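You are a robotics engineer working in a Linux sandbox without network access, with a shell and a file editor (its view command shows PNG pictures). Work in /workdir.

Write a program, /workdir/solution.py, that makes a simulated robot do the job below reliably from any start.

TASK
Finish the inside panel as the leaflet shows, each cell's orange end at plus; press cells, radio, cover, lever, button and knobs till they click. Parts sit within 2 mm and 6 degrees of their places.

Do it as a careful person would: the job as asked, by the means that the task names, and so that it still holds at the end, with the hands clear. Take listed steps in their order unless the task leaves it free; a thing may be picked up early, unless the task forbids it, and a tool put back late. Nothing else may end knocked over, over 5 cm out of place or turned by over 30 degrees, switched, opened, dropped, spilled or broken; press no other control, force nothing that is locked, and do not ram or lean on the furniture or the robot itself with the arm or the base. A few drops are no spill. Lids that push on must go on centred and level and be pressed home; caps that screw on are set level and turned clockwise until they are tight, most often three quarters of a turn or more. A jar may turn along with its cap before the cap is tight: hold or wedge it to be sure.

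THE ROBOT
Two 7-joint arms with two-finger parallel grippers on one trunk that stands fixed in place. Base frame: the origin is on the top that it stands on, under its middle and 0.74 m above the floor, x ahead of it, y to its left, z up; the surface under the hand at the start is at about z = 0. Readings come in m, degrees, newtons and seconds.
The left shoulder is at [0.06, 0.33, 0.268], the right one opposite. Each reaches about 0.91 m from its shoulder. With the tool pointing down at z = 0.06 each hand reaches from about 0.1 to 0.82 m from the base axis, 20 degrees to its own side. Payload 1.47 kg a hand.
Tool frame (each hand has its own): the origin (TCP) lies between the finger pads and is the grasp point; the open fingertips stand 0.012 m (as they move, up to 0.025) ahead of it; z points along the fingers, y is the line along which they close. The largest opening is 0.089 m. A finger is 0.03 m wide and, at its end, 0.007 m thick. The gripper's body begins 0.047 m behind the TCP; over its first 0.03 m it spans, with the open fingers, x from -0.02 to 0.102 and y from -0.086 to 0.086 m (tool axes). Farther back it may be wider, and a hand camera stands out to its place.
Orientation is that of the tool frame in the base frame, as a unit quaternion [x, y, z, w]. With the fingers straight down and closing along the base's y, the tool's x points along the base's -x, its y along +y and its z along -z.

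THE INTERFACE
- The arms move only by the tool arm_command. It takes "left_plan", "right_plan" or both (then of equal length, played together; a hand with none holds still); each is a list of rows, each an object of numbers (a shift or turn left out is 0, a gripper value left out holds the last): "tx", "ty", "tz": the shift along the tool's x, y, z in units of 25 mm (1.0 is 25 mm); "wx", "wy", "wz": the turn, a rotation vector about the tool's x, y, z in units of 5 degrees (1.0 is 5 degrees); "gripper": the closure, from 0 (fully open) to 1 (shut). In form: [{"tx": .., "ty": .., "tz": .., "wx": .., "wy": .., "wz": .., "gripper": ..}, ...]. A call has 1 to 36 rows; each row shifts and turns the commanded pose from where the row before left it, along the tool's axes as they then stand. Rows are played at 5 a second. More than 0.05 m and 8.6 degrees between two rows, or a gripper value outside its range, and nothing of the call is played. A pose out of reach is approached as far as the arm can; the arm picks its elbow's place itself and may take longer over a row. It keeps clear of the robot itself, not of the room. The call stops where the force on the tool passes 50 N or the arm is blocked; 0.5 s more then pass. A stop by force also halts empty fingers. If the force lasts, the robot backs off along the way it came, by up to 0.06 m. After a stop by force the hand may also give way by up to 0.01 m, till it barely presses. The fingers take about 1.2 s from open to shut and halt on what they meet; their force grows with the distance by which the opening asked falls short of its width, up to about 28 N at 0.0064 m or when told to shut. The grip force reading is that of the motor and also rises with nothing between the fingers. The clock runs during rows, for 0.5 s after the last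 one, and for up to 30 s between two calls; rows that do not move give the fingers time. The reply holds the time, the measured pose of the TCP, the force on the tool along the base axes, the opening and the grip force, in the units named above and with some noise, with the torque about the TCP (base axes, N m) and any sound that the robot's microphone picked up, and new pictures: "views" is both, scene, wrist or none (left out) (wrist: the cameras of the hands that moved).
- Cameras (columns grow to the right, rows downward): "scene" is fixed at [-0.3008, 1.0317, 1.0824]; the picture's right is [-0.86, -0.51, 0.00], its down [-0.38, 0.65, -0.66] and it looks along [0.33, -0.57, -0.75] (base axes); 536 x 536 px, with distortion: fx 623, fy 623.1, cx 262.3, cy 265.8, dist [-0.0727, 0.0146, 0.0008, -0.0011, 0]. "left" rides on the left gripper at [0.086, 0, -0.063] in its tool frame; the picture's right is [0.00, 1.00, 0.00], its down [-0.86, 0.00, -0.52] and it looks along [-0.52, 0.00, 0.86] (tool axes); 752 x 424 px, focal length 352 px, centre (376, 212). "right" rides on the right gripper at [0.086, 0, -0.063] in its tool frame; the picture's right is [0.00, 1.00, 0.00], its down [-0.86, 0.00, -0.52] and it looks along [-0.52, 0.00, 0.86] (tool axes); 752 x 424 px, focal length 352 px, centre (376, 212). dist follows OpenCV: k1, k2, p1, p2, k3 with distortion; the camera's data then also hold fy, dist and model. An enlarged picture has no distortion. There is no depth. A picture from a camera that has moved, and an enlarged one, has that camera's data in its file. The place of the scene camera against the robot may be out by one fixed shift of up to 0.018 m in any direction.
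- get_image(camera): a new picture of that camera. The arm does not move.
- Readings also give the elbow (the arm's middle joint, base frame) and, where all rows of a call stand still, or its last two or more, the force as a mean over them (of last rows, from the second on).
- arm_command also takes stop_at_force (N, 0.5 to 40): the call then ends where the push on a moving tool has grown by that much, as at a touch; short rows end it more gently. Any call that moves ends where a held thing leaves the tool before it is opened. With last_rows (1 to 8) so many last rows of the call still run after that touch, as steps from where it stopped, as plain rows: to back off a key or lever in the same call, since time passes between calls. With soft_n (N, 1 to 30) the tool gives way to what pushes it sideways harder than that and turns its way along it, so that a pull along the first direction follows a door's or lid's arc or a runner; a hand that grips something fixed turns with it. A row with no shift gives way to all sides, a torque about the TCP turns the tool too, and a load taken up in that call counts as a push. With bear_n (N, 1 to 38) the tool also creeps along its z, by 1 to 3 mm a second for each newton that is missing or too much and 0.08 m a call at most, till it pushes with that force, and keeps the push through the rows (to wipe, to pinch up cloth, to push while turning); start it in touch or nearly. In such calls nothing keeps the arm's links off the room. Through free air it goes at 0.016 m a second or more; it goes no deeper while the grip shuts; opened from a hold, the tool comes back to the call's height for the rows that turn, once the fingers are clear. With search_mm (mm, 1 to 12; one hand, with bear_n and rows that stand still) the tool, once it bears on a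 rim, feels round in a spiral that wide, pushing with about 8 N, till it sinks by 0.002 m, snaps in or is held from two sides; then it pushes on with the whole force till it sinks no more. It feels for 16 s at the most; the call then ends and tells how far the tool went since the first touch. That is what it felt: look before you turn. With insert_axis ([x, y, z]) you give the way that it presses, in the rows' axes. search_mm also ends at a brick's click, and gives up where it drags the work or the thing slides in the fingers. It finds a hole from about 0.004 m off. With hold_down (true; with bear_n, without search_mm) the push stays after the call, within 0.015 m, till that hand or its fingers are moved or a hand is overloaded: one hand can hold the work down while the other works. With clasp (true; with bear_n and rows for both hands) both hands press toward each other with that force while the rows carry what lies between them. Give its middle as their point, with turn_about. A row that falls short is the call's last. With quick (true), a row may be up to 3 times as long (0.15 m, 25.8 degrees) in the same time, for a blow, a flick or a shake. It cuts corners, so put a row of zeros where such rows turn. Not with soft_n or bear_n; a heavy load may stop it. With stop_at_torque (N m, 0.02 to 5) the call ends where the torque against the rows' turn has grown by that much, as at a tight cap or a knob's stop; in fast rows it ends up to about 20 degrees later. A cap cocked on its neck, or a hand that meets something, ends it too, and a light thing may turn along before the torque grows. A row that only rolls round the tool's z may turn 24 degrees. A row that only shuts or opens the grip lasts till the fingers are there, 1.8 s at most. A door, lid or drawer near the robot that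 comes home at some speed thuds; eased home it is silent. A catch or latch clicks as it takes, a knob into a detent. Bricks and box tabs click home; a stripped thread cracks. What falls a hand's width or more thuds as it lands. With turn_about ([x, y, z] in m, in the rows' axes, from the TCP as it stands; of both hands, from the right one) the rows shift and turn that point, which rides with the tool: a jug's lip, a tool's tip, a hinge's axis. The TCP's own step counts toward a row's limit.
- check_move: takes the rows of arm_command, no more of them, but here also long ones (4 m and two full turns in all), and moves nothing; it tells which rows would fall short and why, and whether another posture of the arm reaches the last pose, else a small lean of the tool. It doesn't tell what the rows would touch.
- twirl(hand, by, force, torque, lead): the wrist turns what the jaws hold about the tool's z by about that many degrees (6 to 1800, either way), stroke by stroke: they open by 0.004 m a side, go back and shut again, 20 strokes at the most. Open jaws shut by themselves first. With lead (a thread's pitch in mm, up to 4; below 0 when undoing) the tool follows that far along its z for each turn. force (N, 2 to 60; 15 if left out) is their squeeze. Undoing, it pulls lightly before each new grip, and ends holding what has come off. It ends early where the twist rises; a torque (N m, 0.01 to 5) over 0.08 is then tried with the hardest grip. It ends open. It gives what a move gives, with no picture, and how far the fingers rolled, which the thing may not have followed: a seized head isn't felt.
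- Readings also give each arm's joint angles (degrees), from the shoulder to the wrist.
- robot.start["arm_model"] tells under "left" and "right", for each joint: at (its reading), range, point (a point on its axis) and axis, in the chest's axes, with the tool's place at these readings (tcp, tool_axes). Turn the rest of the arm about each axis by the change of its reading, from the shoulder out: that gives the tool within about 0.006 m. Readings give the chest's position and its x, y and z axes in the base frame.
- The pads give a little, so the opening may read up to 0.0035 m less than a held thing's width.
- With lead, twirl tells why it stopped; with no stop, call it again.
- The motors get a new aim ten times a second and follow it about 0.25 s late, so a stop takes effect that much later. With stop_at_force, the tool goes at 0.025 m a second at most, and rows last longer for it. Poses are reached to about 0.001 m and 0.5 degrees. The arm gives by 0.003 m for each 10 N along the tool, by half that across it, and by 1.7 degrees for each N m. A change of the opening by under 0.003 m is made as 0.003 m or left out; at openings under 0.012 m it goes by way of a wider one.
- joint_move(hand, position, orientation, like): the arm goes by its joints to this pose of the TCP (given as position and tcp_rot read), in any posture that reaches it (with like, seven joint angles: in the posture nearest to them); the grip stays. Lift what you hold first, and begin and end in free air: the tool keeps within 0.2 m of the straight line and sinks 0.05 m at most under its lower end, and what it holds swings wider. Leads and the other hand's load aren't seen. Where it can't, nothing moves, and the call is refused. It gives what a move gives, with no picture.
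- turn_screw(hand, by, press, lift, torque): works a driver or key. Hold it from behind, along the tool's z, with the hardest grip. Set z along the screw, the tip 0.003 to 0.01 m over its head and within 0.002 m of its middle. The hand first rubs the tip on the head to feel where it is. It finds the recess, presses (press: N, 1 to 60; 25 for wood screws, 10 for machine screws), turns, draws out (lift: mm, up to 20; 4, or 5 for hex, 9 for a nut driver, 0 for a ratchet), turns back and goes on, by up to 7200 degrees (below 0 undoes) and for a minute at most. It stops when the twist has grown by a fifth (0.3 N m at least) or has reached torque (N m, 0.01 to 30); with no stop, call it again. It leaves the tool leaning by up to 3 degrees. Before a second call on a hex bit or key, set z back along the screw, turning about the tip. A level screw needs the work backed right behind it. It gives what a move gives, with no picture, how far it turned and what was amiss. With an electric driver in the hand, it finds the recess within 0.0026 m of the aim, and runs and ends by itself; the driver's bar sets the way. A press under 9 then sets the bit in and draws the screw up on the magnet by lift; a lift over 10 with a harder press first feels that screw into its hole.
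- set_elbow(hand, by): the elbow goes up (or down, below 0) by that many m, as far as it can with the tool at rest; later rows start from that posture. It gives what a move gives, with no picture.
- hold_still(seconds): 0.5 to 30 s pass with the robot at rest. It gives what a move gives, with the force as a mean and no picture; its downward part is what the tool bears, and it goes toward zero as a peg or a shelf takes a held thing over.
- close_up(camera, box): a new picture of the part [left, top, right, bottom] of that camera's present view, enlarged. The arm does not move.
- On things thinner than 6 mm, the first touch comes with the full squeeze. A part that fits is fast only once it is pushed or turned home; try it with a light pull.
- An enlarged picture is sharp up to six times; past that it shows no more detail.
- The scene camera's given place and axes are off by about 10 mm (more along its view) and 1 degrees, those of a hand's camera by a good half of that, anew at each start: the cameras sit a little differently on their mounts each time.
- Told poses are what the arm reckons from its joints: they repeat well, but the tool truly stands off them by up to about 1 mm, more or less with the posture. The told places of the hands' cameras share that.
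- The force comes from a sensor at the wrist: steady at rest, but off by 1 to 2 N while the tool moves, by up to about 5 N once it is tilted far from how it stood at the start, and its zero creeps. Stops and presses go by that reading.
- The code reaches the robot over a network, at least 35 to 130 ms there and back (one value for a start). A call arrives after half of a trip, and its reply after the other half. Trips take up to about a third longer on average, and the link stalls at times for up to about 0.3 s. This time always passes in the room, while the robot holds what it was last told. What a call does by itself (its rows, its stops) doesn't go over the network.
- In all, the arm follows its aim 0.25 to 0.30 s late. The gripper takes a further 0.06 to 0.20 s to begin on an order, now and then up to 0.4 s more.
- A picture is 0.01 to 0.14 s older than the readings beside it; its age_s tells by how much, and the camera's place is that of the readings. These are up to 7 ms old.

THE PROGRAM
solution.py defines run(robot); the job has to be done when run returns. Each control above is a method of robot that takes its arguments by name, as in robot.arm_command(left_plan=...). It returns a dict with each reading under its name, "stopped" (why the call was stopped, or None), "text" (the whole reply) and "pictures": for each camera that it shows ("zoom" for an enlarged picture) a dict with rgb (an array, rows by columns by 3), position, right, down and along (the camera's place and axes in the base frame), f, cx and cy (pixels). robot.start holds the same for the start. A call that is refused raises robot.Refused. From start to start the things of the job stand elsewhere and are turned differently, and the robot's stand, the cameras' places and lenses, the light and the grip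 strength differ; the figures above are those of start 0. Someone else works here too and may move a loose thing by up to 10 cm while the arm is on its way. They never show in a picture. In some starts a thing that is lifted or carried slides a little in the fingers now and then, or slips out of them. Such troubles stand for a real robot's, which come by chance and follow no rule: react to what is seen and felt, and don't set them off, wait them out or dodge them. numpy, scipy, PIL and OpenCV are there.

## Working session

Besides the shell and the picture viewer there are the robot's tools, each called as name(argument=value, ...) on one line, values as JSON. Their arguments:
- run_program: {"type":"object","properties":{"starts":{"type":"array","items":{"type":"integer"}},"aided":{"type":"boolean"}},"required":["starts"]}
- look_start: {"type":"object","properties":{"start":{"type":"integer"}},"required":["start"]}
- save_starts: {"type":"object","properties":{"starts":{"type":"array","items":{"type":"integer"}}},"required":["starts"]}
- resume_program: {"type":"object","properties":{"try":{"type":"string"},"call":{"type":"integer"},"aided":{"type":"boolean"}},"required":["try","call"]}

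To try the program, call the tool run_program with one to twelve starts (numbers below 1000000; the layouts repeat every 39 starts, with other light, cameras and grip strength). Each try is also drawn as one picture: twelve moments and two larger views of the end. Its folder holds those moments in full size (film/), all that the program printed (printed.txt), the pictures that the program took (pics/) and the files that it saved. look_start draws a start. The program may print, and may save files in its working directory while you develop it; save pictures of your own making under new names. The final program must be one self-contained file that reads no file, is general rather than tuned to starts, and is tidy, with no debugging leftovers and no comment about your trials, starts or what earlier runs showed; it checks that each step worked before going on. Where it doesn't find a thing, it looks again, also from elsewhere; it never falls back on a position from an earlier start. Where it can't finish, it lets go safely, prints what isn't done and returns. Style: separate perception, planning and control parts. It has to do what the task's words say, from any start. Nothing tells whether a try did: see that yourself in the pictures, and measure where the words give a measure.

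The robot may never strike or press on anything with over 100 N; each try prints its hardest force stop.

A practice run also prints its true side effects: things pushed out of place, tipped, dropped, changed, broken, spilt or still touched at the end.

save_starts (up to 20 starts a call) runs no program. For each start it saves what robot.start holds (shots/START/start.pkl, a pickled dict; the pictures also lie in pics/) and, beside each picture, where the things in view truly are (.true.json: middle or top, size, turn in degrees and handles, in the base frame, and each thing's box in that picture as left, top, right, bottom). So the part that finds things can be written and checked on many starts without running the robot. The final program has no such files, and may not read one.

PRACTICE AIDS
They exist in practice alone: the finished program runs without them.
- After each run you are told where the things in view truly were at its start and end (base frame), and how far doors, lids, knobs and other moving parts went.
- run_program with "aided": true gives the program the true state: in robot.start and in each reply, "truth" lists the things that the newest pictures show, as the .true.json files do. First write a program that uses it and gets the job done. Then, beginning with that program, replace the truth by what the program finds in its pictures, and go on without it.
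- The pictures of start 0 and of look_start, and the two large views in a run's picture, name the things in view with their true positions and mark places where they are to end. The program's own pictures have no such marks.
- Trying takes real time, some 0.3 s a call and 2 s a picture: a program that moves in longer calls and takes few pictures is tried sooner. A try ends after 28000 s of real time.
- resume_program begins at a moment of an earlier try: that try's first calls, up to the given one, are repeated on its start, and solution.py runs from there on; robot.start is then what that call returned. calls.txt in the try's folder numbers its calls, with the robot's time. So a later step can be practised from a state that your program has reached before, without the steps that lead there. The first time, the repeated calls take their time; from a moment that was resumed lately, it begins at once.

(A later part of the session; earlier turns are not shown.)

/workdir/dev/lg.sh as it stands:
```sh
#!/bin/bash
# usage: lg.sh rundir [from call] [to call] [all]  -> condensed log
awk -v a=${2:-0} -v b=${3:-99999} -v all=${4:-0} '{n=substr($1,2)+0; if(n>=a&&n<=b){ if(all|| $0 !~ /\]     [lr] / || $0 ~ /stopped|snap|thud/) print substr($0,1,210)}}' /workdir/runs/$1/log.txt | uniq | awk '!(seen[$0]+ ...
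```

run_program(starts=[166,168,169,170,171,172,173,174,175,176,177,179])

```text
start 166: the program ran to its end; ended at 899 s after 482 calls; force stops 0; side effects: none; picture: runs/031_start166/film.png
truly, at the start (base frame, m): cell carrier middle [0.083, -0.114, 0.011], turned 43.0 degrees; lever spindle middle [0.262, 0.436, 0.025], turned -86.0 degrees; radio module middle [0.352, -0.15, 0.005], turned -117.0 degrees; alkaline cell middle [0.25, -0.187, 0.012], turned -90.0 degrees; alkaline cell middle [0.25, -0.235, 0.012], turned 90.0 degrees; alkaline cell middle [0.25, -0.283, 0.012], turned 90.0 degrees; alkaline cell middle [0.25, -0.331, 0.012], turned -90.0 degrees; cell cover middle [0.412, -0.448, 0.009], turned -63.0 degrees; paddle lever middle [0.307, 0.395, 0.015], turned 97.0 degrees; lever button middle [0.312, 0.309, 0.012], turned 74.0 degrees; thumb turn knob middle [0.354, 0.311, 0.018], turned -87.0 degrees; inside panel leaflet middle [0.598, -0.018, 0.133], turned -85.0 degrees; inside panel housing middle [0.27, 0.05, 0.022], turned -90.0 degrees; lever parts board middle [0.302, 0.363, 0.013], turned -86.0 degrees; cell board middle [0.25, -0.26, 0.005], turned -90.0 degrees
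truly, at the end (base frame, m): return spring cassette middle [0.27, 0.062, 0.034], turned 90.0 degrees; radio module middle [0.27, 0.01, 0.033], turned -91.0 degrees; cell cover middle [0.27, -0.06, 0.044], turned 90.0 degrees; paddle lever middle [0.27, 0.036, 0.059], turned -90.0 degrees; lever button middle [0.27, 0.062, 0.075], turned -120.0 degrees; thumb turn knob middle [0.27, 0.118, 0.039], turned -90.0 degrees; privacy turn knob middle [0.27, 0.166, 0.039], turned 90.0 degrees
[477, 3 retries] All parts are fitted.
[480, 3 retries] end clock 899.0 cpu 184 wall 1683

start 168: the program ran to its end; ended at 850 s after 445 calls; force stops 0; side effects: none; picture: runs/031_start168/film.png
truly, at the start (base frame, m): cell carrier middle [0.533, -0.45, 0.011], turned -56.0 degrees; return spring cassette middle [0.184, 0.108, 0.009], turned 89.0 degrees; lever spindle middle [0.295, 0.364, 0.025], turned -102.0 degrees; radio module middle [0.463, 0.01, 0.005], turned 163.0 degrees; alkaline cell middle [0.23, -0.275, 0.012], turned -108.0 degrees; alkaline cell middle [0.215, -0.321, 0.012], turned 72.0 degrees; alkaline cell middle [0.2, -0.367, 0.012], turned 72.0 degrees; alkaline cell middle [0.185, -0.412, 0.012], turned -108.0 degrees; cell cover middle [0.34, -0.544, 0.009], turned 16.0 degrees; paddle lever middle [0.394, 0.079, 0.01], turned -10.0 degrees; lever button middle [0.152, -0.051, 0.007], turned 133.0 degrees; thumb turn knob middle [0.111, 0.226, 0.013], turned -121.0 degrees; privacy turn knob middle [0.391, -0.023, 0.013], turned -119.0 degrees; inside panel leaflet middle [0.61, 0.042, 0.133], turned -91.0 degrees; inside panel housing middle [0.27, -0.05, 0.022], turned -90.0 degrees; cell board middle [0.207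, -0.345, 0.005], turned -108.0 degrees
truly, at the end (base frame, m): return spring cassette middle [0.271, -0.038, 0.034], turned 90.0 degrees; radio module middle [0.27, -0.089, 0.033], turned 90.0 degrees; cell cover middle [0.27, -0.159, 0.044], turned 90.0 degrees; paddle lever middle [0.27, -0.063, 0.059], turned -90.0 degrees; lever button middle [0.27, -0.037, 0.075], turned -15.0 degrees; thumb turn knob middle [0.27, 0.019, 0.039], turned -90.0 degrees; privacy turn knob middle [0.27, 0.067, 0.039], turned 90.0 degrees
[443, 3 retries] All parts are fitted.
[445, 3 retries] end clock 849.6 cpu 212 wall 1667

start 169: the program ran to its end; ended at 1486 s after 444 calls; force stops 1, the hardest at 52 N; side effects: none; picture: runs/031_start169/film.png
truly, at the start (base frame, m): cell carrier middle [0.393, -0.361, 0.011], turned -7.0 degrees; return spring cassette middle [0.451, 0.108, 0.009], turned -53.0 degrees; lever spindle middle [0.252, 0.257, 0.025], turned -90.0 degrees; radio module middle [0.432, 0.036, 0.005], turned -156.0 degrees; alkaline cell middle [0.248, -0.432, 0.012], turned -122.0 degrees; alkaline cell middle [0.223, -0.473, 0.012], turned 58.0 degrees; alkaline cell middle [0.197, -0.513, 0.012], turned 58.0 degrees; alkaline cell middle [0.172, -0.554, 0.012], turned -122.0 degrees; cell cover middle [0.464, -0.595, 0.009], turned 106.0 degrees; paddle lever middle [0.425, -0.04, 0.01], turned 13.0 degrees; lever button middle [0.406, -0.158, 0.007], turned 98.0 degrees; thumb turn knob middle [0.127, 0.075, 0.013], turned -75.0 degrees; privacy turn knob middle [0.041, 0.231, 0.013], turned -105.0 degrees; inside panel leaflet middle [0.592, -0.188, 0.133], turned -93.0 degrees; inside panel housing middle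 [0.27, -0.15, 0.022], turned -90.0 degrees; lever parts board middle [0.287, 0.182, 0.013], turned -90.0 degrees
truly, at the end (base frame, m): cell carrier middle [0.27, -0.259, 0.031], turned -90.0 degrees; return spring cassette middle [0.451, 0.108, 0.009], turned -53.0 degrees; lever spindle middle [0.252, 0.257, 0.025], turned -90.0 degrees; radio module middle [0.27, -0.189, 0.033], turned -90.0 degrees; alkaline cell middle [0.27, -0.259, 0.039], turned -91.0 degrees; alkaline cell middle [0.27, -0.27, 0.03], turned -91.0 degrees; alkaline cell middle [0.27, -0.227, 0.03], turned -92.0 degrees; alkaline cell middle [0.27, -0.248, 0.03], turned -91.0 degrees; cell cover middle [0.464, -0.595, 0.009], turned 106.0 degrees; paddle lever middle [0.425, -0.04, 0.01], turned 13.0 degrees; lever button middle [0.406, -0.158, 0.007], turned 98.0 degrees; thumb turn knob middle [0.127, 0.075, 0.013], turned -75.0 degrees; privacy turn knob middle [0.041, 0.231, 0.013], turned -105.0 degrees
[270, 2 retries] The cell is down on its seat, but no click was heard.
[442, 2 retries] Stopped, as the cell is nowhere to be seen. Not fitted: cell, cover, cassette, spindle, lever, button, privacy knob, thumb knob.
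[444, 2 retries] end clock 1486.2 cpu 1041 wall 3020

start 170: the program ran to its end; ended at 810 s after 420 calls; force stops 1, the hardest at 52 N; side effects: none; picture: runs/031_start170/film.png
truly, at the start (base frame, m): cell carrier middle [0.286, -0.19, 0.011], turned -68.0 degrees; return spring cassette middle [0.439, 0.172, 0.009], turned 168.0 degrees; lever spindle middle [0.274, 0.574, 0.025], turned -82.0 degrees; radio module middle [0.4, -0.036, 0.005], turned 171.0 degrees; alkaline cell middle [0.148, -0.015, 0.012], turned -108.0 degrees; alkaline cell middle [0.133, -0.061, 0.012], turned 72.0 degrees; alkaline cell middle [0.118, -0.106, 0.012], turned 72.0 degrees; alkaline cell middle [0.104, -0.152, 0.012], turned -108.0 degrees; cell cover middle [0.554, -0.238, 0.009], turned 162.0 degrees; paddle lever middle [0.341, 0.582, 0.016], turned -99.0 degrees; lever button middle [0.196, 0.453, 0.007], turned 166.0 degrees; thumb turn knob middle [0.175, 0.153, 0.013], turned 8.0 degrees; privacy turn knob middle [0.354, 0.171, 0.013], turned -85.0 degrees; inside panel leaflet middle [0.577, 0.061, 0.133], turned -91.0 degrees; lever parts board middle [0.318, 0.505, 0.013], turned -82.0 degrees; inside panel housing middle [0.27, 0.15, 0.022], turned -90.0 degrees
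truly, at the end (base frame, m): return spring cassette middle [0.27, 0.162, 0.034], turned 90.0 degrees; radio module middle [0.27, 0.111, 0.033], turned 90.0 degrees; cell cover middle [0.27, 0.041, 0.044], turned -90.0 degrees; paddle lever middle [0.27, 0.137, 0.059], turned -89.0 degrees; lever button middle [0.269, 0.163, 0.075], turned -148.0 degrees; thumb turn knob middle [0.269, 0.219, 0.039], turned -90.0 degrees; privacy turn knob middle [0.269, 0.267, 0.039], turned 90.0 degrees
[416, 1 retries] All parts are fitted.
[418, 1 retries] end clock 810.2 cpu 193 wall 1570

start 171: the program ran to its end; ended at 2126 s after 553 calls; force stops 0; side effects: inside cassette on the floor; picture: runs/031_start171/film.png
truly, at the start (base frame, m): cell carrier middle [0.113, -0.166, 0.011], turned 132.0 degrees; return spring cassette middle [0.32, 0.151, 0.009], turned 161.0 degrees; lever spindle middle [0.098, 0.638, 0.025], turned -103.0 degrees; radio module middle [0.315, 0.248, 0.005], turned -61.0 degrees; alkaline cell middle [0.288, -0.06, 0.012], turned -103.0 degrees; alkaline cell middle [0.277, -0.107, 0.012], turned 77.0 degrees; alkaline cell middle [0.267, -0.154, 0.012], turned 77.0 degrees; alkaline cell middle [0.256, -0.201, 0.012], turned -103.0 degrees; cell cover middle [0.45, -0.099, 0.009], turned 126.0 degrees; paddle lever middle [0.355, 0.489, 0.01], turned 5.0 degrees; thumb turn knob middle [0.112, 0.498, 0.018], turned 151.0 degrees; privacy turn knob middle [0.186, 0.63, 0.018], turned -27.0 degrees; inside panel leaflet middle [0.548, 0.203, 0.133], turned -95.0 degrees; cell board middle [0.272, -0.132, 0.005], turned -103.0 degrees; inside panel housing middle [0.22, 0.2, 0.022], turned -90.0 degrees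; lever parts board middle [0.114, 0.556, 0.013], turned -103.0 degrees
truly, at the end (base frame, m): return spring cassette middle [-0.565, -1.492, -0.726], turned -26.0 degrees; lever spindle middle [0.098, 0.638, 0.025], turned -103.0 degrees; radio module middle [0.22, 0.16, 0.033], turned 90.0 degrees; cell cover middle [0.22, 0.09, 0.044], turned 90.0 degrees; paddle lever middle [0.355, 0.489, 0.01], turned 5.0 degrees; thumb turn knob middle [0.112, 0.498, 0.018], turned 151.0 degrees; privacy turn knob middle [0.186, 0.63, 0.018], turned -27.0 degrees
[552, 2 retries] Stopped, as the cassette is nowhere to be seen. Not fitted: cassette, spindle, lever, button, privacy knob, thumb knob.
[553, 2 retries] end clock 2125.5 cpu 2497 wall 4920

start 172: the program ran to its end; ended at 987 s after 472 calls; force stops 0; side effects: none; picture: runs/031_start172/film.png
truly, at the start (base frame, m): cell carrier middle [0.373, 0.013, 0.011], turned 71.0 degrees; return spring cassette middle [0.163, 0.401, 0.009], turned -56.0 degrees; lever spindle middle [0.25, 0.55, 0.025], turned -90.0 degrees; radio module middle [0.401, 0.419, 0.005], turned 37.0 degrees; alkaline cell middle [0.152, 0.028, 0.012], turned -89.0 degrees; alkaline cell middle [0.153, -0.02, 0.012], turned 91.0 degrees; alkaline cell middle [0.154, -0.068, 0.012], turned 91.0 degrees; alkaline cell middle [0.154, -0.116, 0.012], turned -89.0 degrees; cell cover middle [0.364, -0.307, 0.009], turned -158.0 degrees; paddle lever middle [0.432, 0.574, 0.01], turned -55.0 degrees; lever button middle [0.337, 0.425, 0.012], turned -151.0 degrees; thumb turn knob middle [0.265, 0.366, 0.018], turned -178.0 degrees; privacy turn knob middle [0.369, 0.309, 0.013], turned 173.0 degrees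; inside panel leaflet middle [0.561, 0.219, 0.133], turned -86.0 degrees; lever parts board middle [0.285, 0.475, 0.013], turned -90.0 degrees; inside panel housing middle [0.27, 0.15, 0.022], turned -90.0 degrees
truly, at the end (base frame, m): return spring cassette middle [0.27, 0.162, 0.034], turned -90.0 degrees; radio module middle [0.27, 0.11, 0.033], turned -89.0 degrees; cell cover middle [0.27, 0.04, 0.044], turned 90.0 degrees; paddle lever middle [0.27, 0.136, 0.059], turned -90.0 degrees; lever button middle [0.27, 0.162, 0.075], turned 30.0 degrees; thumb turn knob middle [0.27, 0.218, 0.039], turned 90.0 degrees; privacy turn knob middle [0.27, 0.266, 0.039], turned 89.0 degrees
[467, 0 retries] All parts are fitted.
[469, 0 retries] end clock 987.2 cpu 343 wall 1898

start 173: the program ran to its end; ended at 870 s after 456 calls; force stops 0; side effects: none; picture: runs/031_start173/film.png
truly, at the start (base frame, m): cell carrier middle [0.285, -0.211, 0.011], turned 3.0 degrees; return spring cassette middle [0.184, 0.216, 0.009], turned 105.0 degrees; lever spindle middle [0.253, 0.563, 0.025], turned -84.0 degrees; radio module middle [0.381, 0.338, 0.005], turned -69.0 degrees; alkaline cell middle [0.103, -0.064, 0.012], turned -78.0 degrees; alkaline cell middle [0.113, -0.111, 0.012], turned 102.0 degrees; alkaline cell middle [0.122, -0.158, 0.012], turned 102.0 degrees; alkaline cell middle [0.132, -0.205, 0.012], turned -78.0 degrees; cell cover middle [0.431, -0.236, 0.009], turned 147.0 degrees; paddle lever middle [0.472, 0.467, 0.01], turned -172.0 degrees; lever button middle [0.089, 0.236, 0.007], turned 172.0 degrees; privacy turn knob middle [0.361, 0.183, 0.013], turned -98.0 degrees; inside panel leaflet middle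 [0.577, 0.169, 0.133], turned -85.0 degrees; inside panel housing middle [0.27, 0.15, 0.022], turned -90.0 degrees; lever parts board middle [0.295, 0.492, 0.013], turned -84.0 degrees
truly, at the end (base frame, m): return spring cassette middle [0.27, 0.163, 0.034], turned -90.0 degrees; radio module middle [0.27, 0.11, 0.033], turned -89.0 degrees; cell cover middle [0.27, 0.04, 0.044], turned -90.0 degrees; paddle lever middle [0.27, 0.136, 0.059], turned -90.0 degrees; lever button middle [0.27, 0.162, 0.075], turned -105.0 degrees; thumb turn knob middle [0.27, 0.218, 0.039], turned 90.0 degrees; privacy turn knob middle [0.27, 0.266, 0.039], turned -91.0 degrees
[453, 0 retries] All parts are fitted.
[456, 0 retries] end clock 870.0 cpu 174 wall 1618

start 174: the program ran to its end; ended at 947 s after 471 calls; force stops 1, the hardest at 53 N; side effects: none; picture: runs/031_start174/film.png
truly, at the start (base frame, m): cell carrier middle [0.318, -0.137, 0.011], turned -20.0 degrees; return spring cassette middle [0.074, 0.215, 0.009], turned -134.0 degrees; radio module middle [0.3, -0.003, 0.005], turned 114.0 degrees; alkaline cell middle [0.103, 0.021, 0.012], turned -87.0 degrees; alkaline cell middle [0.106, -0.027, 0.012], turned 93.0 degrees; alkaline cell middle [0.109, -0.075, 0.012], turned 93.0 degrees; alkaline cell middle [0.112, -0.123, 0.012], turned -87.0 degrees; cell cover middle [0.218, -0.307, 0.009], turned -73.0 degrees; lever button middle [0.407, 0.54, 0.007], turned 170.0 degrees; thumb turn knob middle [0.387, 0.383, 0.013], turned 77.0 degrees; privacy turn knob middle [0.141, 0.214, 0.013], turned -149.0 degrees; inside panel leaflet middle [0.547, 0.16, 0.133], turned -92.0 degrees; foam block middle [0.82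, -0.11, 0.13]; inside panel housing middle [0.22, 0.2, 0.022], turned -90.0 degrees; parts bin middle [0.85, 0.49, 0.148], turned 90.0 degrees; cell board middle [0.108, -0.052, 0.005], turned -87.0 degrees
truly, at the end (base frame, m): return spring cassette middle [0.22, 0.213, 0.034], turned -90.0 degrees; radio module middle [0.22, 0.161, 0.033], turned -90.0 degrees; cell cover middle [0.22, 0.091, 0.044], turned -90.0 degrees; paddle lever middle [0.22, 0.187, 0.059], turned -90.0 degrees; lever button middle [0.22, 0.213, 0.075], turned -1.0 degrees; thumb turn knob middle [0.22, 0.269, 0.039], turned 90.0 degrees; privacy turn knob middle [0.22, 0.317, 0.039], turned -90.0 degrees
[468, 2 retries] All parts are fitted.
[470, 2 retries] end clock 947.0 cpu 240 wall 1755

start 175: the program crashed; ended at 1570 s after 582 calls; force stops 1, the hardest at 58 N; side effects: none; picture: runs/031_start175/film.png
truly, at the start (base frame, m): cell carrier middle [0.399, -0.351, 0.011], turned 178.0 degrees; return spring cassette middle [0.367, -0.216, 0.009], turned 51.0 degrees; radio module middle [0.177, -0.243, 0.005], turned -139.0 degrees; alkaline cell middle [0.197, -0.418, 0.012], turned -73.0 degrees; alkaline cell middle [0.212, -0.464, 0.012], turned 107.0 degrees; alkaline cell middle [0.226, -0.51, 0.012], turned 107.0 degrees; alkaline cell middle [0.24, -0.556, 0.012], turned -73.0 degrees; cell cover middle [0.432, -0.623, 0.009], turned 68.0 degrees; paddle lever middle [0.41, 0.09, 0.01], turned -83.0 degrees; lever button middle [0.387, -0.089, 0.007], turned 71.0 degrees; thumb turn knob middle [0.167, -0.098, 0.013], turned 154.0 degrees; inside panel leaflet middle [0.595, -0.125, 0.133], turned -84.0 degrees; inside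 panel housing middle [0.27, -0.15, 0.022], turned -90.0 degrees; lever parts board middle [0.293, 0.169, 0.013], turned -92.0 degrees; cell board middle [0.219, -0.488, 0.005], turned -73.0 degrees
truly, at the end (base frame, m): cell carrier middle [0.27, -0.259, 0.031], turned -90.0 degrees; return spring cassette middle [0.367, -0.216, 0.009], turned 51.0 degrees; radio module middle [0.27, -0.19, 0.033], turned -90.0 degrees; alkaline cell middle [0.27, -0.248, 0.03], turned -89.0 degrees; alkaline cell middle [0.27, -0.269, 0.03], turned -89.0 degrees; alkaline cell middle [0.271, -0.238, 0.039], turned 94.0 degrees; cell cover middle [0.432, -0.623, 0.009], turned 68.0 degrees; paddle lever middle [0.41, 0.09, 0.01], turned -83.0 degrees; lever button middle [0.387, -0.089, 0.007], turned 71.0 degrees; thumb turn knob middle [0.167, -0.098, 0.013], turned 154.0 degrees; inside panel housing middle [0.27, -0.15, 0.022], turned -90.0 degrees
[582, 9 retries] end clock 1570.1 cpu 854 wall 2951
Traceback (most recent call last):
  File "solution.py", line 2615, in run
    try: _run(robot)
         ~~~~^^^^^^^
  File "solution.py", line 2494, in run
    job.install(kind)
    ~~~~~~~~~~~^^^^^^
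  File "solution.py", line 2474, in install
    self.advance(kind)
    ~~~~~~~~~~~~^^^^^^
  File "solution.py", line 2543, in g
    t=time.process_time();r=f(*a,**k)
                            ~^^^^^^^^
  File "solution.py", line 2461, in advance
    return self.fetch(kind, place)
           ~~~~~~~~~~^^^^^^^^^^^^^
  File "solution.py", line 2442, in fetch
    thing = self.scout.find(kind)
  File "solution.py", line 2214, in find
    remedy()
    ~~~~~~^^
  File "solution.py", line 2543, in g
    t=time.process_time();r=f(*a,**k)
                            ~^^^^^^^^
  File "solution.py", line 2105, in survey
    world.table, found = find_furniture(views, world.besides(*boards))
                         ~~~~~~~~~~~~~~^^^^^^^^^^^^^^^^^^^^^^^^^^^^^^^
  File "solution.py", line 986, in find_furniture
    table = chart.table()
  File "solution.py", line 948, in table
    places = self.place(np.argwhere(np.isin(regions, 1 + np.flatnonzero(areas > 0.1 * areas.max()))))
                                                                                      ~~~~~~~~~^^
ValueError: zero-size array to reduction operation maximum which has no identity

start 176: the program ran to its end; ended at 819 s after 430 calls; force stops 0; side effects: none; picture: runs/031_start176/film.png
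truly, at the start (base frame, m): cell carrier middle [0.42, -0.236, 0.011], turned -73.0 degrees; return spring cassette middle [0.417, -0.049, 0.009], turned -20.0 degrees; lever spindle middle [0.268, 0.344, 0.025], turned -97.0 degrees; radio module middle [0.174, -0.119, 0.005], turned -24.0 degrees; alkaline cell middle [0.204, -0.276, 0.012], turned -72.0 degrees; alkaline cell middle [0.219, -0.322, 0.012], turned 108.0 degrees; alkaline cell middle [0.234, -0.367, 0.012], turned 108.0 degrees; alkaline cell middle [0.249, -0.413, 0.012], turned -72.0 degrees; cell cover middle [0.262, -0.543, 0.009], turned 167.0 degrees; paddle lever middle [0.324, 0.458, 0.01], turned 136.0 degrees; lever button middle [0.369, 0.02, 0.007], turned -165.0 degrees; thumb turn knob middle [0.328, 0.241, 0.018], turned -149.0 degrees; privacy turn knob middle [0.336, 0.175, 0.018], turned 11.0 degrees; inside panel housing middle [0.27, -0.05, 0.022], turned -90.0 degrees; lever parts board middle [0.294, 0.266, 0.013], turned -97.0 degrees; inside panel leaflet middle [0.598, -0.057, 0.133], turned -90.0 degrees
truly, at the end (base frame, m): return spring cassette middle [0.27, -0.038, 0.034], turned 90.0 degrees; radio module middle [0.27, -0.09, 0.033], turned -90.0 degrees; cell cover middle [0.27, -0.16, 0.044], turned -90.0 degrees; paddle lever middle [0.27, -0.064, 0.059], turned -90.0 degrees; lever button middle [0.27, -0.038, 0.075], turned 149.0 degrees; thumb turn knob middle [0.27, 0.018, 0.039], turned 90.0 degrees; privacy turn knob middle [0.27, 0.066, 0.039], turned 89.0 degrees
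[428, 0 retries] All parts are fitted.
[430, 0 retries] end clock 818.7 cpu 155 wall 1530

start 177: the program ran to its end; ended at 804 s after 432 calls; force stops 0; side effects: none; picture: runs/031_start177/film.png
truly, at the start (base frame, m): cell carrier middle [0.411, -0.22, 0.011], turned -78.0 degrees; return spring cassette middle [0.369, -0.048, 0.009], turned -15.0 degrees; lever spindle middle [0.275, 0.477, 0.025], turned -93.0 degrees; radio module middle [0.397, 0.174, 0.005], turned 150.0 degrees; alkaline cell middle [0.191, -0.175, 0.012], turned -72.0 degrees; alkaline cell middle [0.206, -0.221, 0.012], turned 108.0 degrees; alkaline cell middle [0.221, -0.266, 0.012], turned 108.0 degrees; alkaline cell middle [0.236, -0.312, 0.012], turned -72.0 degrees; cell cover middle [0.493, -0.346, 0.009], turned 59.0 degrees; paddle lever middle [0.15, 0.492, 0.01], turned 159.0 degrees; lever button middle [0.176, 0.117, 0.007], turned 46.0 degrees; privacy turn knob middle [0.36, 0.44, 0.018], turned -82.0 degrees; inside panel leaflet middle [0.56, 0.076, 0.133], turned -94.0 degrees; inside panel housing middle [0.27, 0.05, 0.022], turned -90.0 degrees; lever parts board middle [0.307, 0.401, 0.013], turned -93.0 degrees
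truly, at the end (base frame, m): return spring cassette middle [0.27, 0.062, 0.034], turned -90.0 degrees; radio module middle [0.271, 0.01, 0.033], turned -90.0 degrees; cell cover middle [0.27, -0.06, 0.044], turned 90.0 degrees; paddle lever middle [0.271, 0.036, 0.059], turned -90.0 degrees; lever button middle [0.27, 0.062, 0.075], turned -90.0 degrees; thumb turn knob middle [0.27, 0.118, 0.039], turned 90.0 degrees; privacy turn knob middle [0.27, 0.166, 0.039], turned 90.0 degrees
[430, 0 retries] All parts are fitted.
[432, 0 retries] end clock 803.9 cpu 133 wall 1459

start 179: the program ran to its end; ended at 822 s after 426 calls; force stops 0; side effects: none; picture: runs/031_start179/film.png
truly, at the start (base frame, m): cell carrier middle [0.335, -0.335, 0.011], turned -29.0 degrees; lever spindle middle [0.25, 0.35, 0.025], turned -90.0 degrees; radio module middle [0.368, -0.229, 0.005], turned -48.0 degrees; alkaline cell middle [0.201, -0.301, 0.012], turned -83.0 degrees; alkaline cell middle [0.207, -0.348, 0.012], turned 97.0 degrees; alkaline cell middle [0.213, -0.396, 0.012], turned 97.0 degrees; alkaline cell middle [0.219, -0.443, 0.012], turned -83.0 degrees; cell cover middle [0.393, -0.123, 0.009], turned 180.0 degrees; paddle lever middle [0.105, 0.003, 0.01], turned -120.0 degrees; lever button middle [0.48, 0.262, 0.007], turned -29.0 degrees; thumb turn knob middle [0.349, 0.332, 0.018], turned 142.0 degrees; privacy turn knob middle [0.145, 0.231, 0.013], turned 36.0 degrees; inside panel leaflet middle [0.574, -0.108, 0.133], turned -91.0 degrees; inside panel housing middle [0.27, -0.05, 0.022], turned -90.0 degrees; cell board middle [0.21, -0.373, 0.005], turned -83.0 degrees; lever parts board middle [0.285, 0.275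, 0.013], turned -90.0 degrees
truly, at the end (base frame, m): return spring cassette middle [0.27, -0.038, 0.034], turned -90.0 degrees; radio module middle [0.27, -0.09, 0.033], turned 90.0 degrees; cell cover middle [0.27, -0.16, 0.044], turned 89.0 degrees; paddle lever middle [0.27, -0.064, 0.059], turned -89.0 degrees; lever button middle [0.27, -0.039, 0.075], turned -75.0 degrees; thumb turn knob middle [0.27, 0.018, 0.039], turned -89.0 degrees; privacy turn knob middle [0.27, 0.066, 0.039], turned 90.0 degrees
[424, 0 retries] All parts are fitted.
[426, 0 retries] end clock 822.2 cpu 149 wall 1547
```

```bash
cd /workdir; grep -n "PRINT" runs/031*/log.txt | grep -v "end clock\|All parts" | cut -c10-140; echo; dev/lg.sh 031_start169 228 282 1 | cut -c1-200
```

```text
start166/log.txt:96:[95 182.3] PRINT Trying again: the carrier has moved in the fingers.
start166/log.txt:336:[288 567.1] PRINT Trying again: the spindle lies a little otherwise than it seemed.
start166/log.txt:387:[328 634.9] PRINT Trying again: the lever has moved in the fingers.
start168/log.txt:66:[68 144.1] PRINT Trying again: the radio has moved in the fingers.
start168/log.txt:307:[258 479.9] PRINT Trying again: the cassette slipped out of the fingers.
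start168/log.txt:511:[425 815.2] PRINT Trying again: the thumb knob has moved in the fingers.
start169/log.txt:228:[197 381.1] PRINT Trying again: the cell is not home.
start169/log.txt:283:[250 506.4] PRINT Trying again: the cell jammed in its socket.
start169/log.txt:309:[270 559.3] PRINT The cell is down on its seat, but no click was heard.
start169/log.txt:517:[442 1451.4] PRINT Stopped, as the cell is nowhere to be seen. Not fitted: cell, cover, cassette, spindle, lev
start170/log.txt:347:[292 556.2] PRINT Trying again: the spindle has moved in the fingers.
start171/log.txt:322:[276 500.4] PRINT Trying again: the cassette has moved in the fingers.
start171/log.txt:328:[280 510.6] PRINT Trying again: the cassette slipped out of the fingers.
start171/log.txt:673:[552 2092.0] PRINT Stopped, as the cassette is nowhere to be seen. Not fitted: cassette, spindle, lever, butto
start174/log.txt:414:[346 660.7] PRINT Trying again: the fingers missed the button.
start174/log.txt:495:[411 807.7] PRINT Trying again: no free way for the left arm.
start175/log.txt:93:[91 188.6] PRINT Trying again: the fingers missed the carrier.
start175/log.txt:256:[223 428.4] PRINT Trying again: the cell is not home.
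start175/log.txt:280:[242 484.6] PRINT Trying again: the cell is not home.
start175/log.txt:336:[297 605.6] PRINT Trying again: the cell jammed in its socket.
start175/log.txt:360:[315 649.9] PRINT Trying again: the cell is not home.
start175/log.txt:380:[333 683.7] PRINT Trying again: the cell slipped out of the fingers.
start175/log.txt:401:[352 724.5] PRINT Trying again: the cell slipped out of the fingers.
start175/log.txt:423:[371 759.7] PRINT Trying again: the fingers missed the cell.
start175/log.txt:444:[388 809.7] PRINT Trying again: the cell is not home.

[228 464.1]   recognise 5s [ 250.2 -428.2] [18.9 50.5] ['cell', 'cassette'] -> ('cell', 1.03, False, array([ 249.2, -429. ,   12. ]), 0, 2.0)
[228 464.1]   plan_take 1s right cost 13.8 tilt 20 w 14.3 open 28 short 0.0 grip [  15.7    0.    25.3 -177.3   -0.    31.3]
[229 472.5]     r grip 0.68 p [ 315.6 -390.6  165.6] e [0.5 0.1 0.5] gap 28.1 F [0.  0.  0.3]   
[230 474.1]     r joint_move p [ 279.8 -448.    94.3] e [ 0.4 -0.   0.5] gap 28.1 F [0.4 0.6 0.7]   
[232 474.1]   confirm cell [ 0.2 -1.3 -0.1 -0.  -0.  -0.3] 1.0 [ 249.4 -430.4   11.9]
[233 475.9]     r rows3  p [ 272.8 -444.3   73.5] e [0.1 0.9 0.3] gap 28.1 F [0.5 1.  0.6]   
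[234 478.5]     r rows9 stop_at_force=6 p [ 262.8 -438.2   39.2] e [ 0.3  0.5 -0.1] gap 28.1 F [0.6 0.8 0.5]   
[235 479.8]     r grip 0.80 p [ 262.7 -438.2   39.1] e [ 0.2  0.5 -0.2] gap 18.0 F [0.4 0.7 0.6]   
[236 481.4]     r rows5 stop_at_force=3.5 p [ 262.9 -438.4   36.9] e [0.4 0.3 0.8] gap 18.0 F [0.6 0.8 0.6]   
[237 482.3]     r rows1  p [ 264.  -438.2   37.8] e [1.1 0.2 0.5] gap 18.0 F [0.5 0.7 0.6]   
[238 483.7]     r grip 1.00 p [ 264.  -438.2   37.8] e [1.1 0.2 0.5] gap 13.9 F [0.5 0.4 0.5]   
[239 486.1]     r rows8  p [ 264.8 -437.3   93.2] e [0.8 0.9 0.4] gap 13.9 F [0.5 0.5 0. ]   
[240 486.1]   in hand cell [-0.4 -1.   0.3  0.4 -0.1 -1.5] sup 0.73 0.83
[240 486.1] ADVANCE cell
[240 486.1]   plan_put 0s right cost 4.0 tilt 20 w 13.9 open 18 short 9 grip [ 17.1   0.4  25.9 176.8  -2.2 -31. ]
[241 488.8]     r joint_move p [ 290.4 -356.6  148.2] e [-0.6 -0.3  0. ] gap 13.9 F [0.4 0.5 0.4]   
[242 490.0]     r joint_move p [ 286.  -271.2  102.6] e [-0.6 -0.5 -0.4] gap 13.9 F [0.  0.4 0. ]   
[243 491.2]     r rows3  p [ 286.1 -271.2   89.1] e [-0.5 -0.5  0.1] gap 13.9 F [0.3 0.4 0.2]   
[245 491.2]   in hand cell [-0.1 -0.   0.1  0.2 -0.   0. ] sup 0.72 0.81
[245 491.2]   socket housing moved [ 0.7  1.1  0.   0.   0.  -0. ] sup [0.67, 0.83] base [ 0.1  0.5 -0.2  0.  -0.  -0.1] at [ 270.3 -269.5   29.9]
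[246 493.7]     r rows3  p [ 287.  -269.8   75.3] e [-0.5 -0.7 -0.6] gap 13.9 F [0.1 0.4 0.2]   
[247 495.7]     r rows8 stop_at_force=6 p [ 287.7 -269.8   69.8] e [0. 0. 0.] gap 13.9 F [0.1 0.3 1.4] stopped in row 7 (  
[248 503.1]     r rows4 bear_n=6 search_mm=3.5 p [ 284.7 -270.2   69.3] e [0. 0. 0.] gap 13.9 F [0.9 0.9 0.7] stopped in row 4 (right hand): it sank and bears again, or is held from two sides; the com
[249 504.5]     r rows4 stop_at_force=18 p [ 286.2 -270.8   69.2] e [0. 0. 0.] gap 13.9 F [-3.4  1.3 15.6]   
[250 506.4]     r rows6  p [ 286.5 -269.3   98.6] e [0. 0. 0.] gap 13.9 F [ 0.1  0.4 -0.1]   
[250 506.4] PRINT Trying again: the cell jammed in its socket.
[250 506.4] ADVANCE cell
[250 506.4]   plan_put 0s right cost 4.0 tilt 20 w 13.9 open 18 short 9 grip [ 17.2   0.5  26.  176.7  -2.2 -30.9]
[251 507.5]     r rows2  p [ 287.2 -270.2   88.9] e [-0.2 -0.6 -0.2] gap 13.9 F [0.1 0.3 0.1]   
[253 507.5]   in hand cell [-0.  -0.1 -0.2  0.2  0.1  0.5] sup 0.72 0.81
[253 507.5]   socket housing moved [-0.7  0.2  0.   0.   0.   0. ] sup [0.78, 0.82] base [-0.7  0.1 -0.2  0.  -0.1 -0. ] at [ 268.8 -269.8   29.9]
[254 509.9]     r rows3  p [ 286.  -269.4   75.1] e [ 0.  -0.  -0.6] gap 13.9 F [-0.1  0.2  0.2]   
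[255 511.8]     r rows8 stop_at_force=6 p [ 286.2 -269.6   69.4] e [0. 0. 0.] gap 13.9 F [0.1 0.6 0.8] stopped in row 7 (  
[256 528.8]     r rows4 bear_n=6 search_mm=3.5 p [ 288.5 -263.    65.3] e [0. 0. 0.] gap 13.9 F [-5.8  2.1 11.9]   
[256 528.8]   lowered to 9.6
[257 530.9]     r grip 0.80 p [ 288.5 -263.    65.4] e [0.  0.  0.1] gap 18.0 F [0.3 0.6 0.5]   
[258 532.8]     r rows6  p [ 299.8 -262.8  116.2] e [ 1.  -0.3 -2.3] gap 18.0 F [0.3 0.5 0.2]   
[258 532.8] ADVANCE cell
[258 532.8]   plan_press 0s left cost 3.5 tilt 0 w 0.0 open 0 short 0.0 grip [   0.    -0.    24.3 -180.     0.     0. ]
[259 534.9]     l grip 1.00 p [104.4 831.4 365.9] e [ 1.   0.3 -0.2] gap 0.0 F [-0.2 -0.2  0.4]   
[260 536.9]     r joint_move p [ 337.4 -610.6  280.6] e [-0.5 -1.6  0.4] gap 18.0 F [0.1 0.1 0.2]   
[261 539.6]     r joint_move p [ -68.6 -816.   366.1] e [ 1.3 -0.1  0. ] gap 18.0 F [-0.3 -0.4 -0.1]   
[262 542.2]     l joint_move p [428.6 387.3 361.8] e [ 0.4 -0.9 -0.2] gap 0.0 F [-0.1 -0.1  0.3]   
[263 543.9]     l joint_move p [382.3 141.  362.6] e [ 0.5 -0.8  0.6] gap 0.0 F [0.  0.2 0.4]   
[264 545.9]     l joint_move p [ 269.  -270.3  104.2] e [ 0.2 -0.5 -0.1] gap 0.0 F [-0.5  0.3  0.5]   
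[265 547.2]     l rows3  p [ 269.4 -269.6   82.3] e [ 0.6  0.2 -0. ] gap 0.0 F [-0.2  0.2  0.3]   
[266 550.8]     l rows15 stop_at_force=14 p [ 270.  -272.6   61.5] e [0. 0. 0.] gap 0.0 F [-2.   0.8 12.5]   
[267 553.1]     l rows8 stop_at_force=28 p [ 269.7 -273.8   60.5] e [0. 0. 0.] gap 0.0 F [-2.5  4.  30.9]   
[268 555.7]     l rows10 stop_at_force=40 p [ 269.6 -274.7   61.5] e [0. 0. 0.] gap 0.0 F [-0.8  0.9  5. ] stopped in row 10   
[269 557.4]     l rows5 stop_at_force=40 p [ 270.3 -276.8   59.9] e [0. 0. 0.] gap 0.0 F [-1.9  1.3 23.9]   
[270 559.3]     l rows6  p [ 268.8 -270.1   96.1] e [0. 0. 0.] gap 0.0 F [0.  0.1 0. ]   
[270 559.3] PRINT The cell is down on its seat, but no click was heard.
[270 559.3]   pressed; clicks 0
[270 559.3] ADVANCE cell
[270 559.3]   plan_look 1s left cost 3.7 tilt 5 w 88.8 open 89 short 0.0 grip [478.3  92.1 179.4 172.5 -46.2   7.5]
[271 562.0]     l grip 0.00 p [ 268.9 -270.1   95.6] e [ 0.1  0.  -0.5] gap 88.8 F [-0.1  0.2  0.1]   
[272 564.2]     l joint_move p [383.  142.4 362. ] e [1.  0.2 0. ] gap 88.8 F [-0.1  0.1  0.3]   
[273 566.6]     l joint_move p [316.  601.1 361.7] e [-0.1  0.1 -0.3] gap 88.8 F [-0.1 -0.1  0.5]   
[274 569.0]     l joint_move p [105.3 830.3 366.5] e [ 1.9 -0.8  0.4] gap 88.8 F [ 0.3 -0.1  0.6]   
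[275 571.0]     r joint_move p [ 102.8 -831.3  366. ] e [-1.3 -0.3 -0.1] gap 18.0 F [-0.2 -0.3 -0.8]   
[276 573.8]     l joint_move p [504.3 563.3 321.9] e [-0.5  1.   0. ] gap 88.8 F [0.  0.  0.3]   
[277 576.5]     l joint_move p [477.5  92.1 178.9] e [-0.8 -0.  -0.5] gap 88.8 F [-0.1  0.   0.2]   
[278 576.5]   recognise 4s [449. 109.] [38. 38.] ['cassette'] -> ('cassette', 0.89, False, array([450.4, 107.9,   8.9]), 0, None)
[278 576.5]   plan_look 1s left cost 3.7 tilt 5 w 88.8 open 89 short 0.0 grip [ 423.9 -185.3  179.4  153.6  -88.7    6.7]
[279 584.3]     l joint_move p [ 424.8 -184.4  179. ] e [ 0.9  0.9 -0.4] gap 88.8 F [-0.1 -0.2  0.5]   
[280 584.3]   recognise 8s [ 407. -156.] [22. 24.] ['button', 'thumb knob', 'privacy knob'] -> ('button', 0.91, False, array([ 406.2, -157.9,    7.2]), 0, None)
[280 584.3]   plan_look 1s left cost 3.7 tilt 5 w 88.8 open 89 short 0.0 grip [142.9  46.7 179.4 153.6 -88.7   6.7]
[281 595.6]     l joint_move p [143.3  47.5 178.9] e [ 0.4  0.8 -0.5] gap 88.8 F [ 0.2 -0.1  0.4]   
[282 595.6]   recognise 5s [126.  76.] [28.3 28.3] ['thumb knob', 'button'] -> ('thumb knob', 0.86, False, array([127.3,  75.6,  13.1]), 0, None)
[282 595.6]   plan_look 1s left cost 5.2 tilt 5 w 88.8 open 89 short 0.0 grip [ 74.9 168.7 269.3 153.6 -88.7   6.7]
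```

```bash
cd /workdir && dev/lg.sh 031_start169 172 228 1 | cut -c1-200; ls runs/031_start169/v0{1[7-9],2[0-5]}*.jpg | xargs -n1 basename | tr '\n' ' '
```

```text
[172 343.7]     r joint_move p [ 235.7 -480.3   95.9] e [-0.3  0.1 -0.5] gap 28.1 F [0.4 0.4 0.1]   
[174 343.7]   confirm cell [-0.5  1.1 -0.3  0.   0.   0. ] 0.96 [ 223.  -471.4   11.6]
[175 345.6]     r rows3  p [ 233.  -477.7   74.2] e [-0.8  0.5  0.1] gap 28.1 F [0.5 0.2 0. ]   
[176 348.0]     r rows9 stop_at_force=6 p [ 231.3 -475.5   38.2] e [ 0.2  1.  -0.1] gap 28.1 F [0.4 0.2 0.2]   
[177 349.1]     r grip 0.80 p [ 231.6 -476.7   38. ] e [ 0.5 -0.2 -0.3] gap 18.0 F [0.2 0.2 0.3]   
[178 350.9]     r rows5 stop_at_force=3.5 p [ 231.7 -476.6   35.4] e [0. 0. 0.] gap 18.0 F [0.2 0.3 0.8] stopped in row 5 (  
[179 351.8]     r rows1  p [ 231.8 -476.6   35.4] e [ 0.1  0.  -0.4] gap 18.0 F [0.2 0.4 0.7]   
[180 353.2]     r grip 1.00 p [ 231.8 -476.6   35.5] e [ 0.1  0.  -0.3] gap 13.9 F [0.2 0.3 0.9]   
[181 355.5]     r rows8  p [ 231.3 -476.5   90.7] e [-0.5  0.1  0.2] gap 13.9 F [0.1 0.3 0. ]   
[182 355.5]   in hand cell [-0.  -0.4  0.1  0.1  0.1  0.4] sup 0.8 0.91
[182 355.5] ADVANCE cell
[182 355.5]   plan_put 0s right cost 6.8 tilt 16 w 13.9 open 18 short 11 grip [-10.2   0.1  24.   -0.5 175.    0.2]
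[183 357.2]     r joint_move p [ 231.1 -476.1  141.5] e [-0.4  0.3  0.4] gap 13.9 F [0.3 0.4 0. ]   
[184 360.6]     r joint_move p [ 260.6 -263.4   99.8] e [ 0.2  0.4 -0.5] gap 13.9 F [-0.2 -0.5 -0.5]   
[185 361.8]     r rows3  p [ 260.1 -263.8   86. ] e [-0.3  0.  -0.3] gap 13.9 F [-0.1 -0.4 -0.7]   
[187 361.8]   in hand cell [-0.1  0.   0.1 -0.   0.   0. ] sup 0.8 0.89
[187 361.8]   socket housing moved [-1.2 -1.  -0.3 -0.   0.  -0. ] sup [0.65, 0.66] base [ 0.3 -0.5 -0.2 -0.   0.1 -0.1] at [ 269.8 -271.6   30.1]
[188 364.3]     r rows3  p [ 259.1 -265.7   73.2] e [-0.4 -0.4 -0.1] gap 13.9 F [ 0.1 -0.3 -0.7]   
[189 366.2]     r rows6 stop_at_force=6 p [ 259.4 -265.3   64.7] e [-0.1 -0.   0.4] gap 13.9 F [-0.2 -0.5 -0.6]   
[189 366.2]   lowered to 11.36
[190 367.4]     r grip 0.80 p [ 259.4 -265.3   64.6] e [-0.1 -0.   0.3] gap 18.0 F [-0.1 -0.2 -0.5]   
[191 369.3]     r rows6  p [ 257.  -257.   118.6] e [0.1 0.6 0.4] gap 18.0 F [-0.3 -0.4 -0.1]   
[191 369.3] ADVANCE cell
[191 369.3]   plan_press 0s right cost 2.2 tilt 10 w 0.0 open 0 short 0.0 grip [ -0.   -2.7  25.1   0.  179.3 -15.7]
[192 370.9]     r grip 1.00 p [ 257.  -256.7  118.5] e [0.1 0.9 0.3] gap 0.0 F [ 0.  -0.5 -0.2]   
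[193 372.6]     r joint_move p [ 346.5 -173.2  287.4] e [ 0.6  0.2 -0.1] gap 0.0 F [ 0.3  0.  -0.1]   
[194 374.3]     r joint_move p [ 269.6 -273.9  104.4] e [-0.2  0.4 -0.9] gap 0.0 F [ 0.2 -0.1 -0.2]   
[195 375.5]     r rows3  p [ 269.2 -274.1   83.4] e [-0.6  0.2  0.1] gap 0.0 F [-0.1 -0.1 -0.4]   
[196 379.3]     r rows15 stop_at_force=14 p [ 270.2 -274.3   59.8] e [0. 0. 0.] gap 0.0 F [-0.4 -0.7  0.9] stopped in row 15  snap 
[197 381.1]     r rows6  p [ 270.  -269.2  114.5] e [-0.3 -0.1  0.2] gap 0.0 F [ 0.1 -0.2 -0.4]   
[197 381.1] PRINT Trying again: the cell is not home.
[197 381.1] ADVANCE cell
[197 381.1]   plan_look 1s right cost 5.2 tilt 5 w 88.8 open 89 short 0.0 grip [ 308.7 -204.3  304.3 -153.6  -88.7   -6.7]
[198 383.8]     r grip 0.00 p [ 269.9 -269.4  114.1] e [-0.4 -0.3 -0.2] gap 88.8 F [ 0.2 -0.3 -0.3]   
[199 386.8]     r joint_move p [ 308.1 -204.   304.3] e [-0.6  0.3  0. ] gap 88.8 F [ 0.2  0.4 -0.2]   
[200 386.8]   look round True [([270.0, -272.0], [25.0, 50.0])]
[201 386.8]   plan_look 1s right cost 5.4 tilt 5 w 88.8 open 89 short 0.0 grip [ 337.1 -310.5  304.3  172.5  -46.2    7.5]
[202 390.3]     r joint_move p [ 337.  -310.8  303.9] e [-0.1 -0.3 -0.4] gap 88.8 F [ 0.1 -0.1  0. ]   
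[203 390.3]   search 17s [ 269.8 -271.6   35. ] [25. 50.] cell -> None
[203 390.3]   plan_look 1s right cost 5.3 tilt 20 w 88.8 open 89 short 0.0 grip [ 274.7 -263.3  217.6   81.  -140.4   14.3]
[204 411.5]     r joint_move p [ 274.4 -263.1  216.8] e [-0.3  0.2 -0.8] gap 88.8 F [ 0.1 -0.1 -0.1]   
[205 411.5]   search 9s [ 269.8 -271.6   35. ] [25. 50.] cell -> (0.72, array([ 271.5, -269. ,   28.2]), 0, [2.0, 2.0])
[205 411.5]   plan_take 1s None
[206 424.6]     l grip 0.00 p [103.6 830.8 366.4] e [ 0.2 -0.3  0.3] gap 88.8 F [ 0.2 -0.2  0.2]   
[207 427.0]     r joint_move p [ 372.1 -520.9  340.1] e [ 0.  -0.6 -0.1] gap 88.8 F [ 0.   0.1 -0.1]   
[208 430.1]     r joint_move p [ 105.1 -830.8  365.7] e [ 1.   0.2 -0.4] gap 88.8 F [ 0.  -0.4 -0.7]   
[209 433.2]     l joint_move p [474.6 438.6 419.7] e [ 0.4  0.6 -0. ] gap 88.8 F [0.1 0.1 0.1]   
[210 436.1]     l joint_move p [260.5  33.8 353.7] e [0.7 0.2 0.2] gap 88.8 F [ 0.2 -0.3  0.5]   
[212 438.9]     l joint_move p [417.4 323.6 354.3] e [ 0.1 -0.2  0.8] gap 88.8 F [ 0.1 -0.2  1. ]   
[214 441.1]     l joint_move p [269.7 618.5 353.7] e [-0.3 -0.8  0.2] gap 88.8 F [ 0.2 -0.3  0.3]   
[216 443.8]     l joint_move p [ -1.4 682.6 353.6] e [0.8 0.5 0.1] gap 88.8 F [ 0.  -0.2  0.4]   
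[218 445.5]     l joint_move p [104.3 831.4 366.1] e [ 0.9  0.3 -0. ] gap 88.8 F [ 0.  -0.4  0.2]   
[219 447.8]     r joint_move p [  -1.3 -682.4  353.3] e [ 0.7 -0.3 -0.2] gap 88.8 F [-0.2 -0.5 -0.2]   
[221 450.4]     r joint_move p [ 269.4 -619.9  353.7] e [-0.9 -0.7  0.2] gap 88.8 F [ 0.2 -0.6 -0.7]   
[223 452.5]     r joint_move p [ 417.1 -323.7  353.1] e [-0.5  0.  -0.4] gap 88.8 F [ 0.6 -0.5 -0.8]   
[225 454.5]     r joint_move p [259.4 -33.8 353.8] e [-0.7 -0.2  0.3] gap 88.8 F [ 0.8  0.  -0.6]   
[226 454.5] SURVEY 7s [('EASEL', [592.0, -188.0]), ('FIXTURE', [270.0, -150.0]), ('HOUSING', [270.0, -150.0]), ('PARTS_BOARD', [287.0, 183.0]), ('CELL_BOARD', [212.0, -492.0])] [([36.0, 236.0], [32.0,
[226 454.5] ADVANCE cell
[226 454.5]   plan_look 1s right cost 5.3 tilt 10 w 88.8 open 89 short 0.0 grip [ 315.1 -390.7  165.1  170.8   45.8  -14.9]
[227 464.1]     r joint_move p [ 315.7 -390.6  165.8] e [0.6 0.1 0.7] gap 88.8 F [-0.1  0.   0.4]   
[228 464.1]   recognise 5s [ 250.2 -428.2] [18.9 50.5] ['cell', 'cassette'] -> ('cell', 1.03, False, array([ 249.2, -429. ,   12. ]), 0, 2.0)
[228 464.1]   plan_take 1s right cost 13.8 tilt 20 w 14.3 open 28 short 0.0 grip [  15.7    0.    25.3 -177.3   -0.    31.3]
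v0174_pre_cell.jpg v0182_in_cell.jpg v0187_in_cell.jpg v0187_sock0.jpg v0187_sock1.jpg v0203_sea0_cell.jpg v0203_sea1_cell.jpg v0205_sea0_cell.jpg v0205_sea1_cell.jpg v0228_rec_cell.jpg v0232_pre_cell.jpg v0240_in_cell.jpg v0245_in_cell.jpg v0245_sock0.jpg v0245_sock1.jpg v0253_in_cell.jpg v0253_sock0.jpg v0253_sock1.jpg 
```

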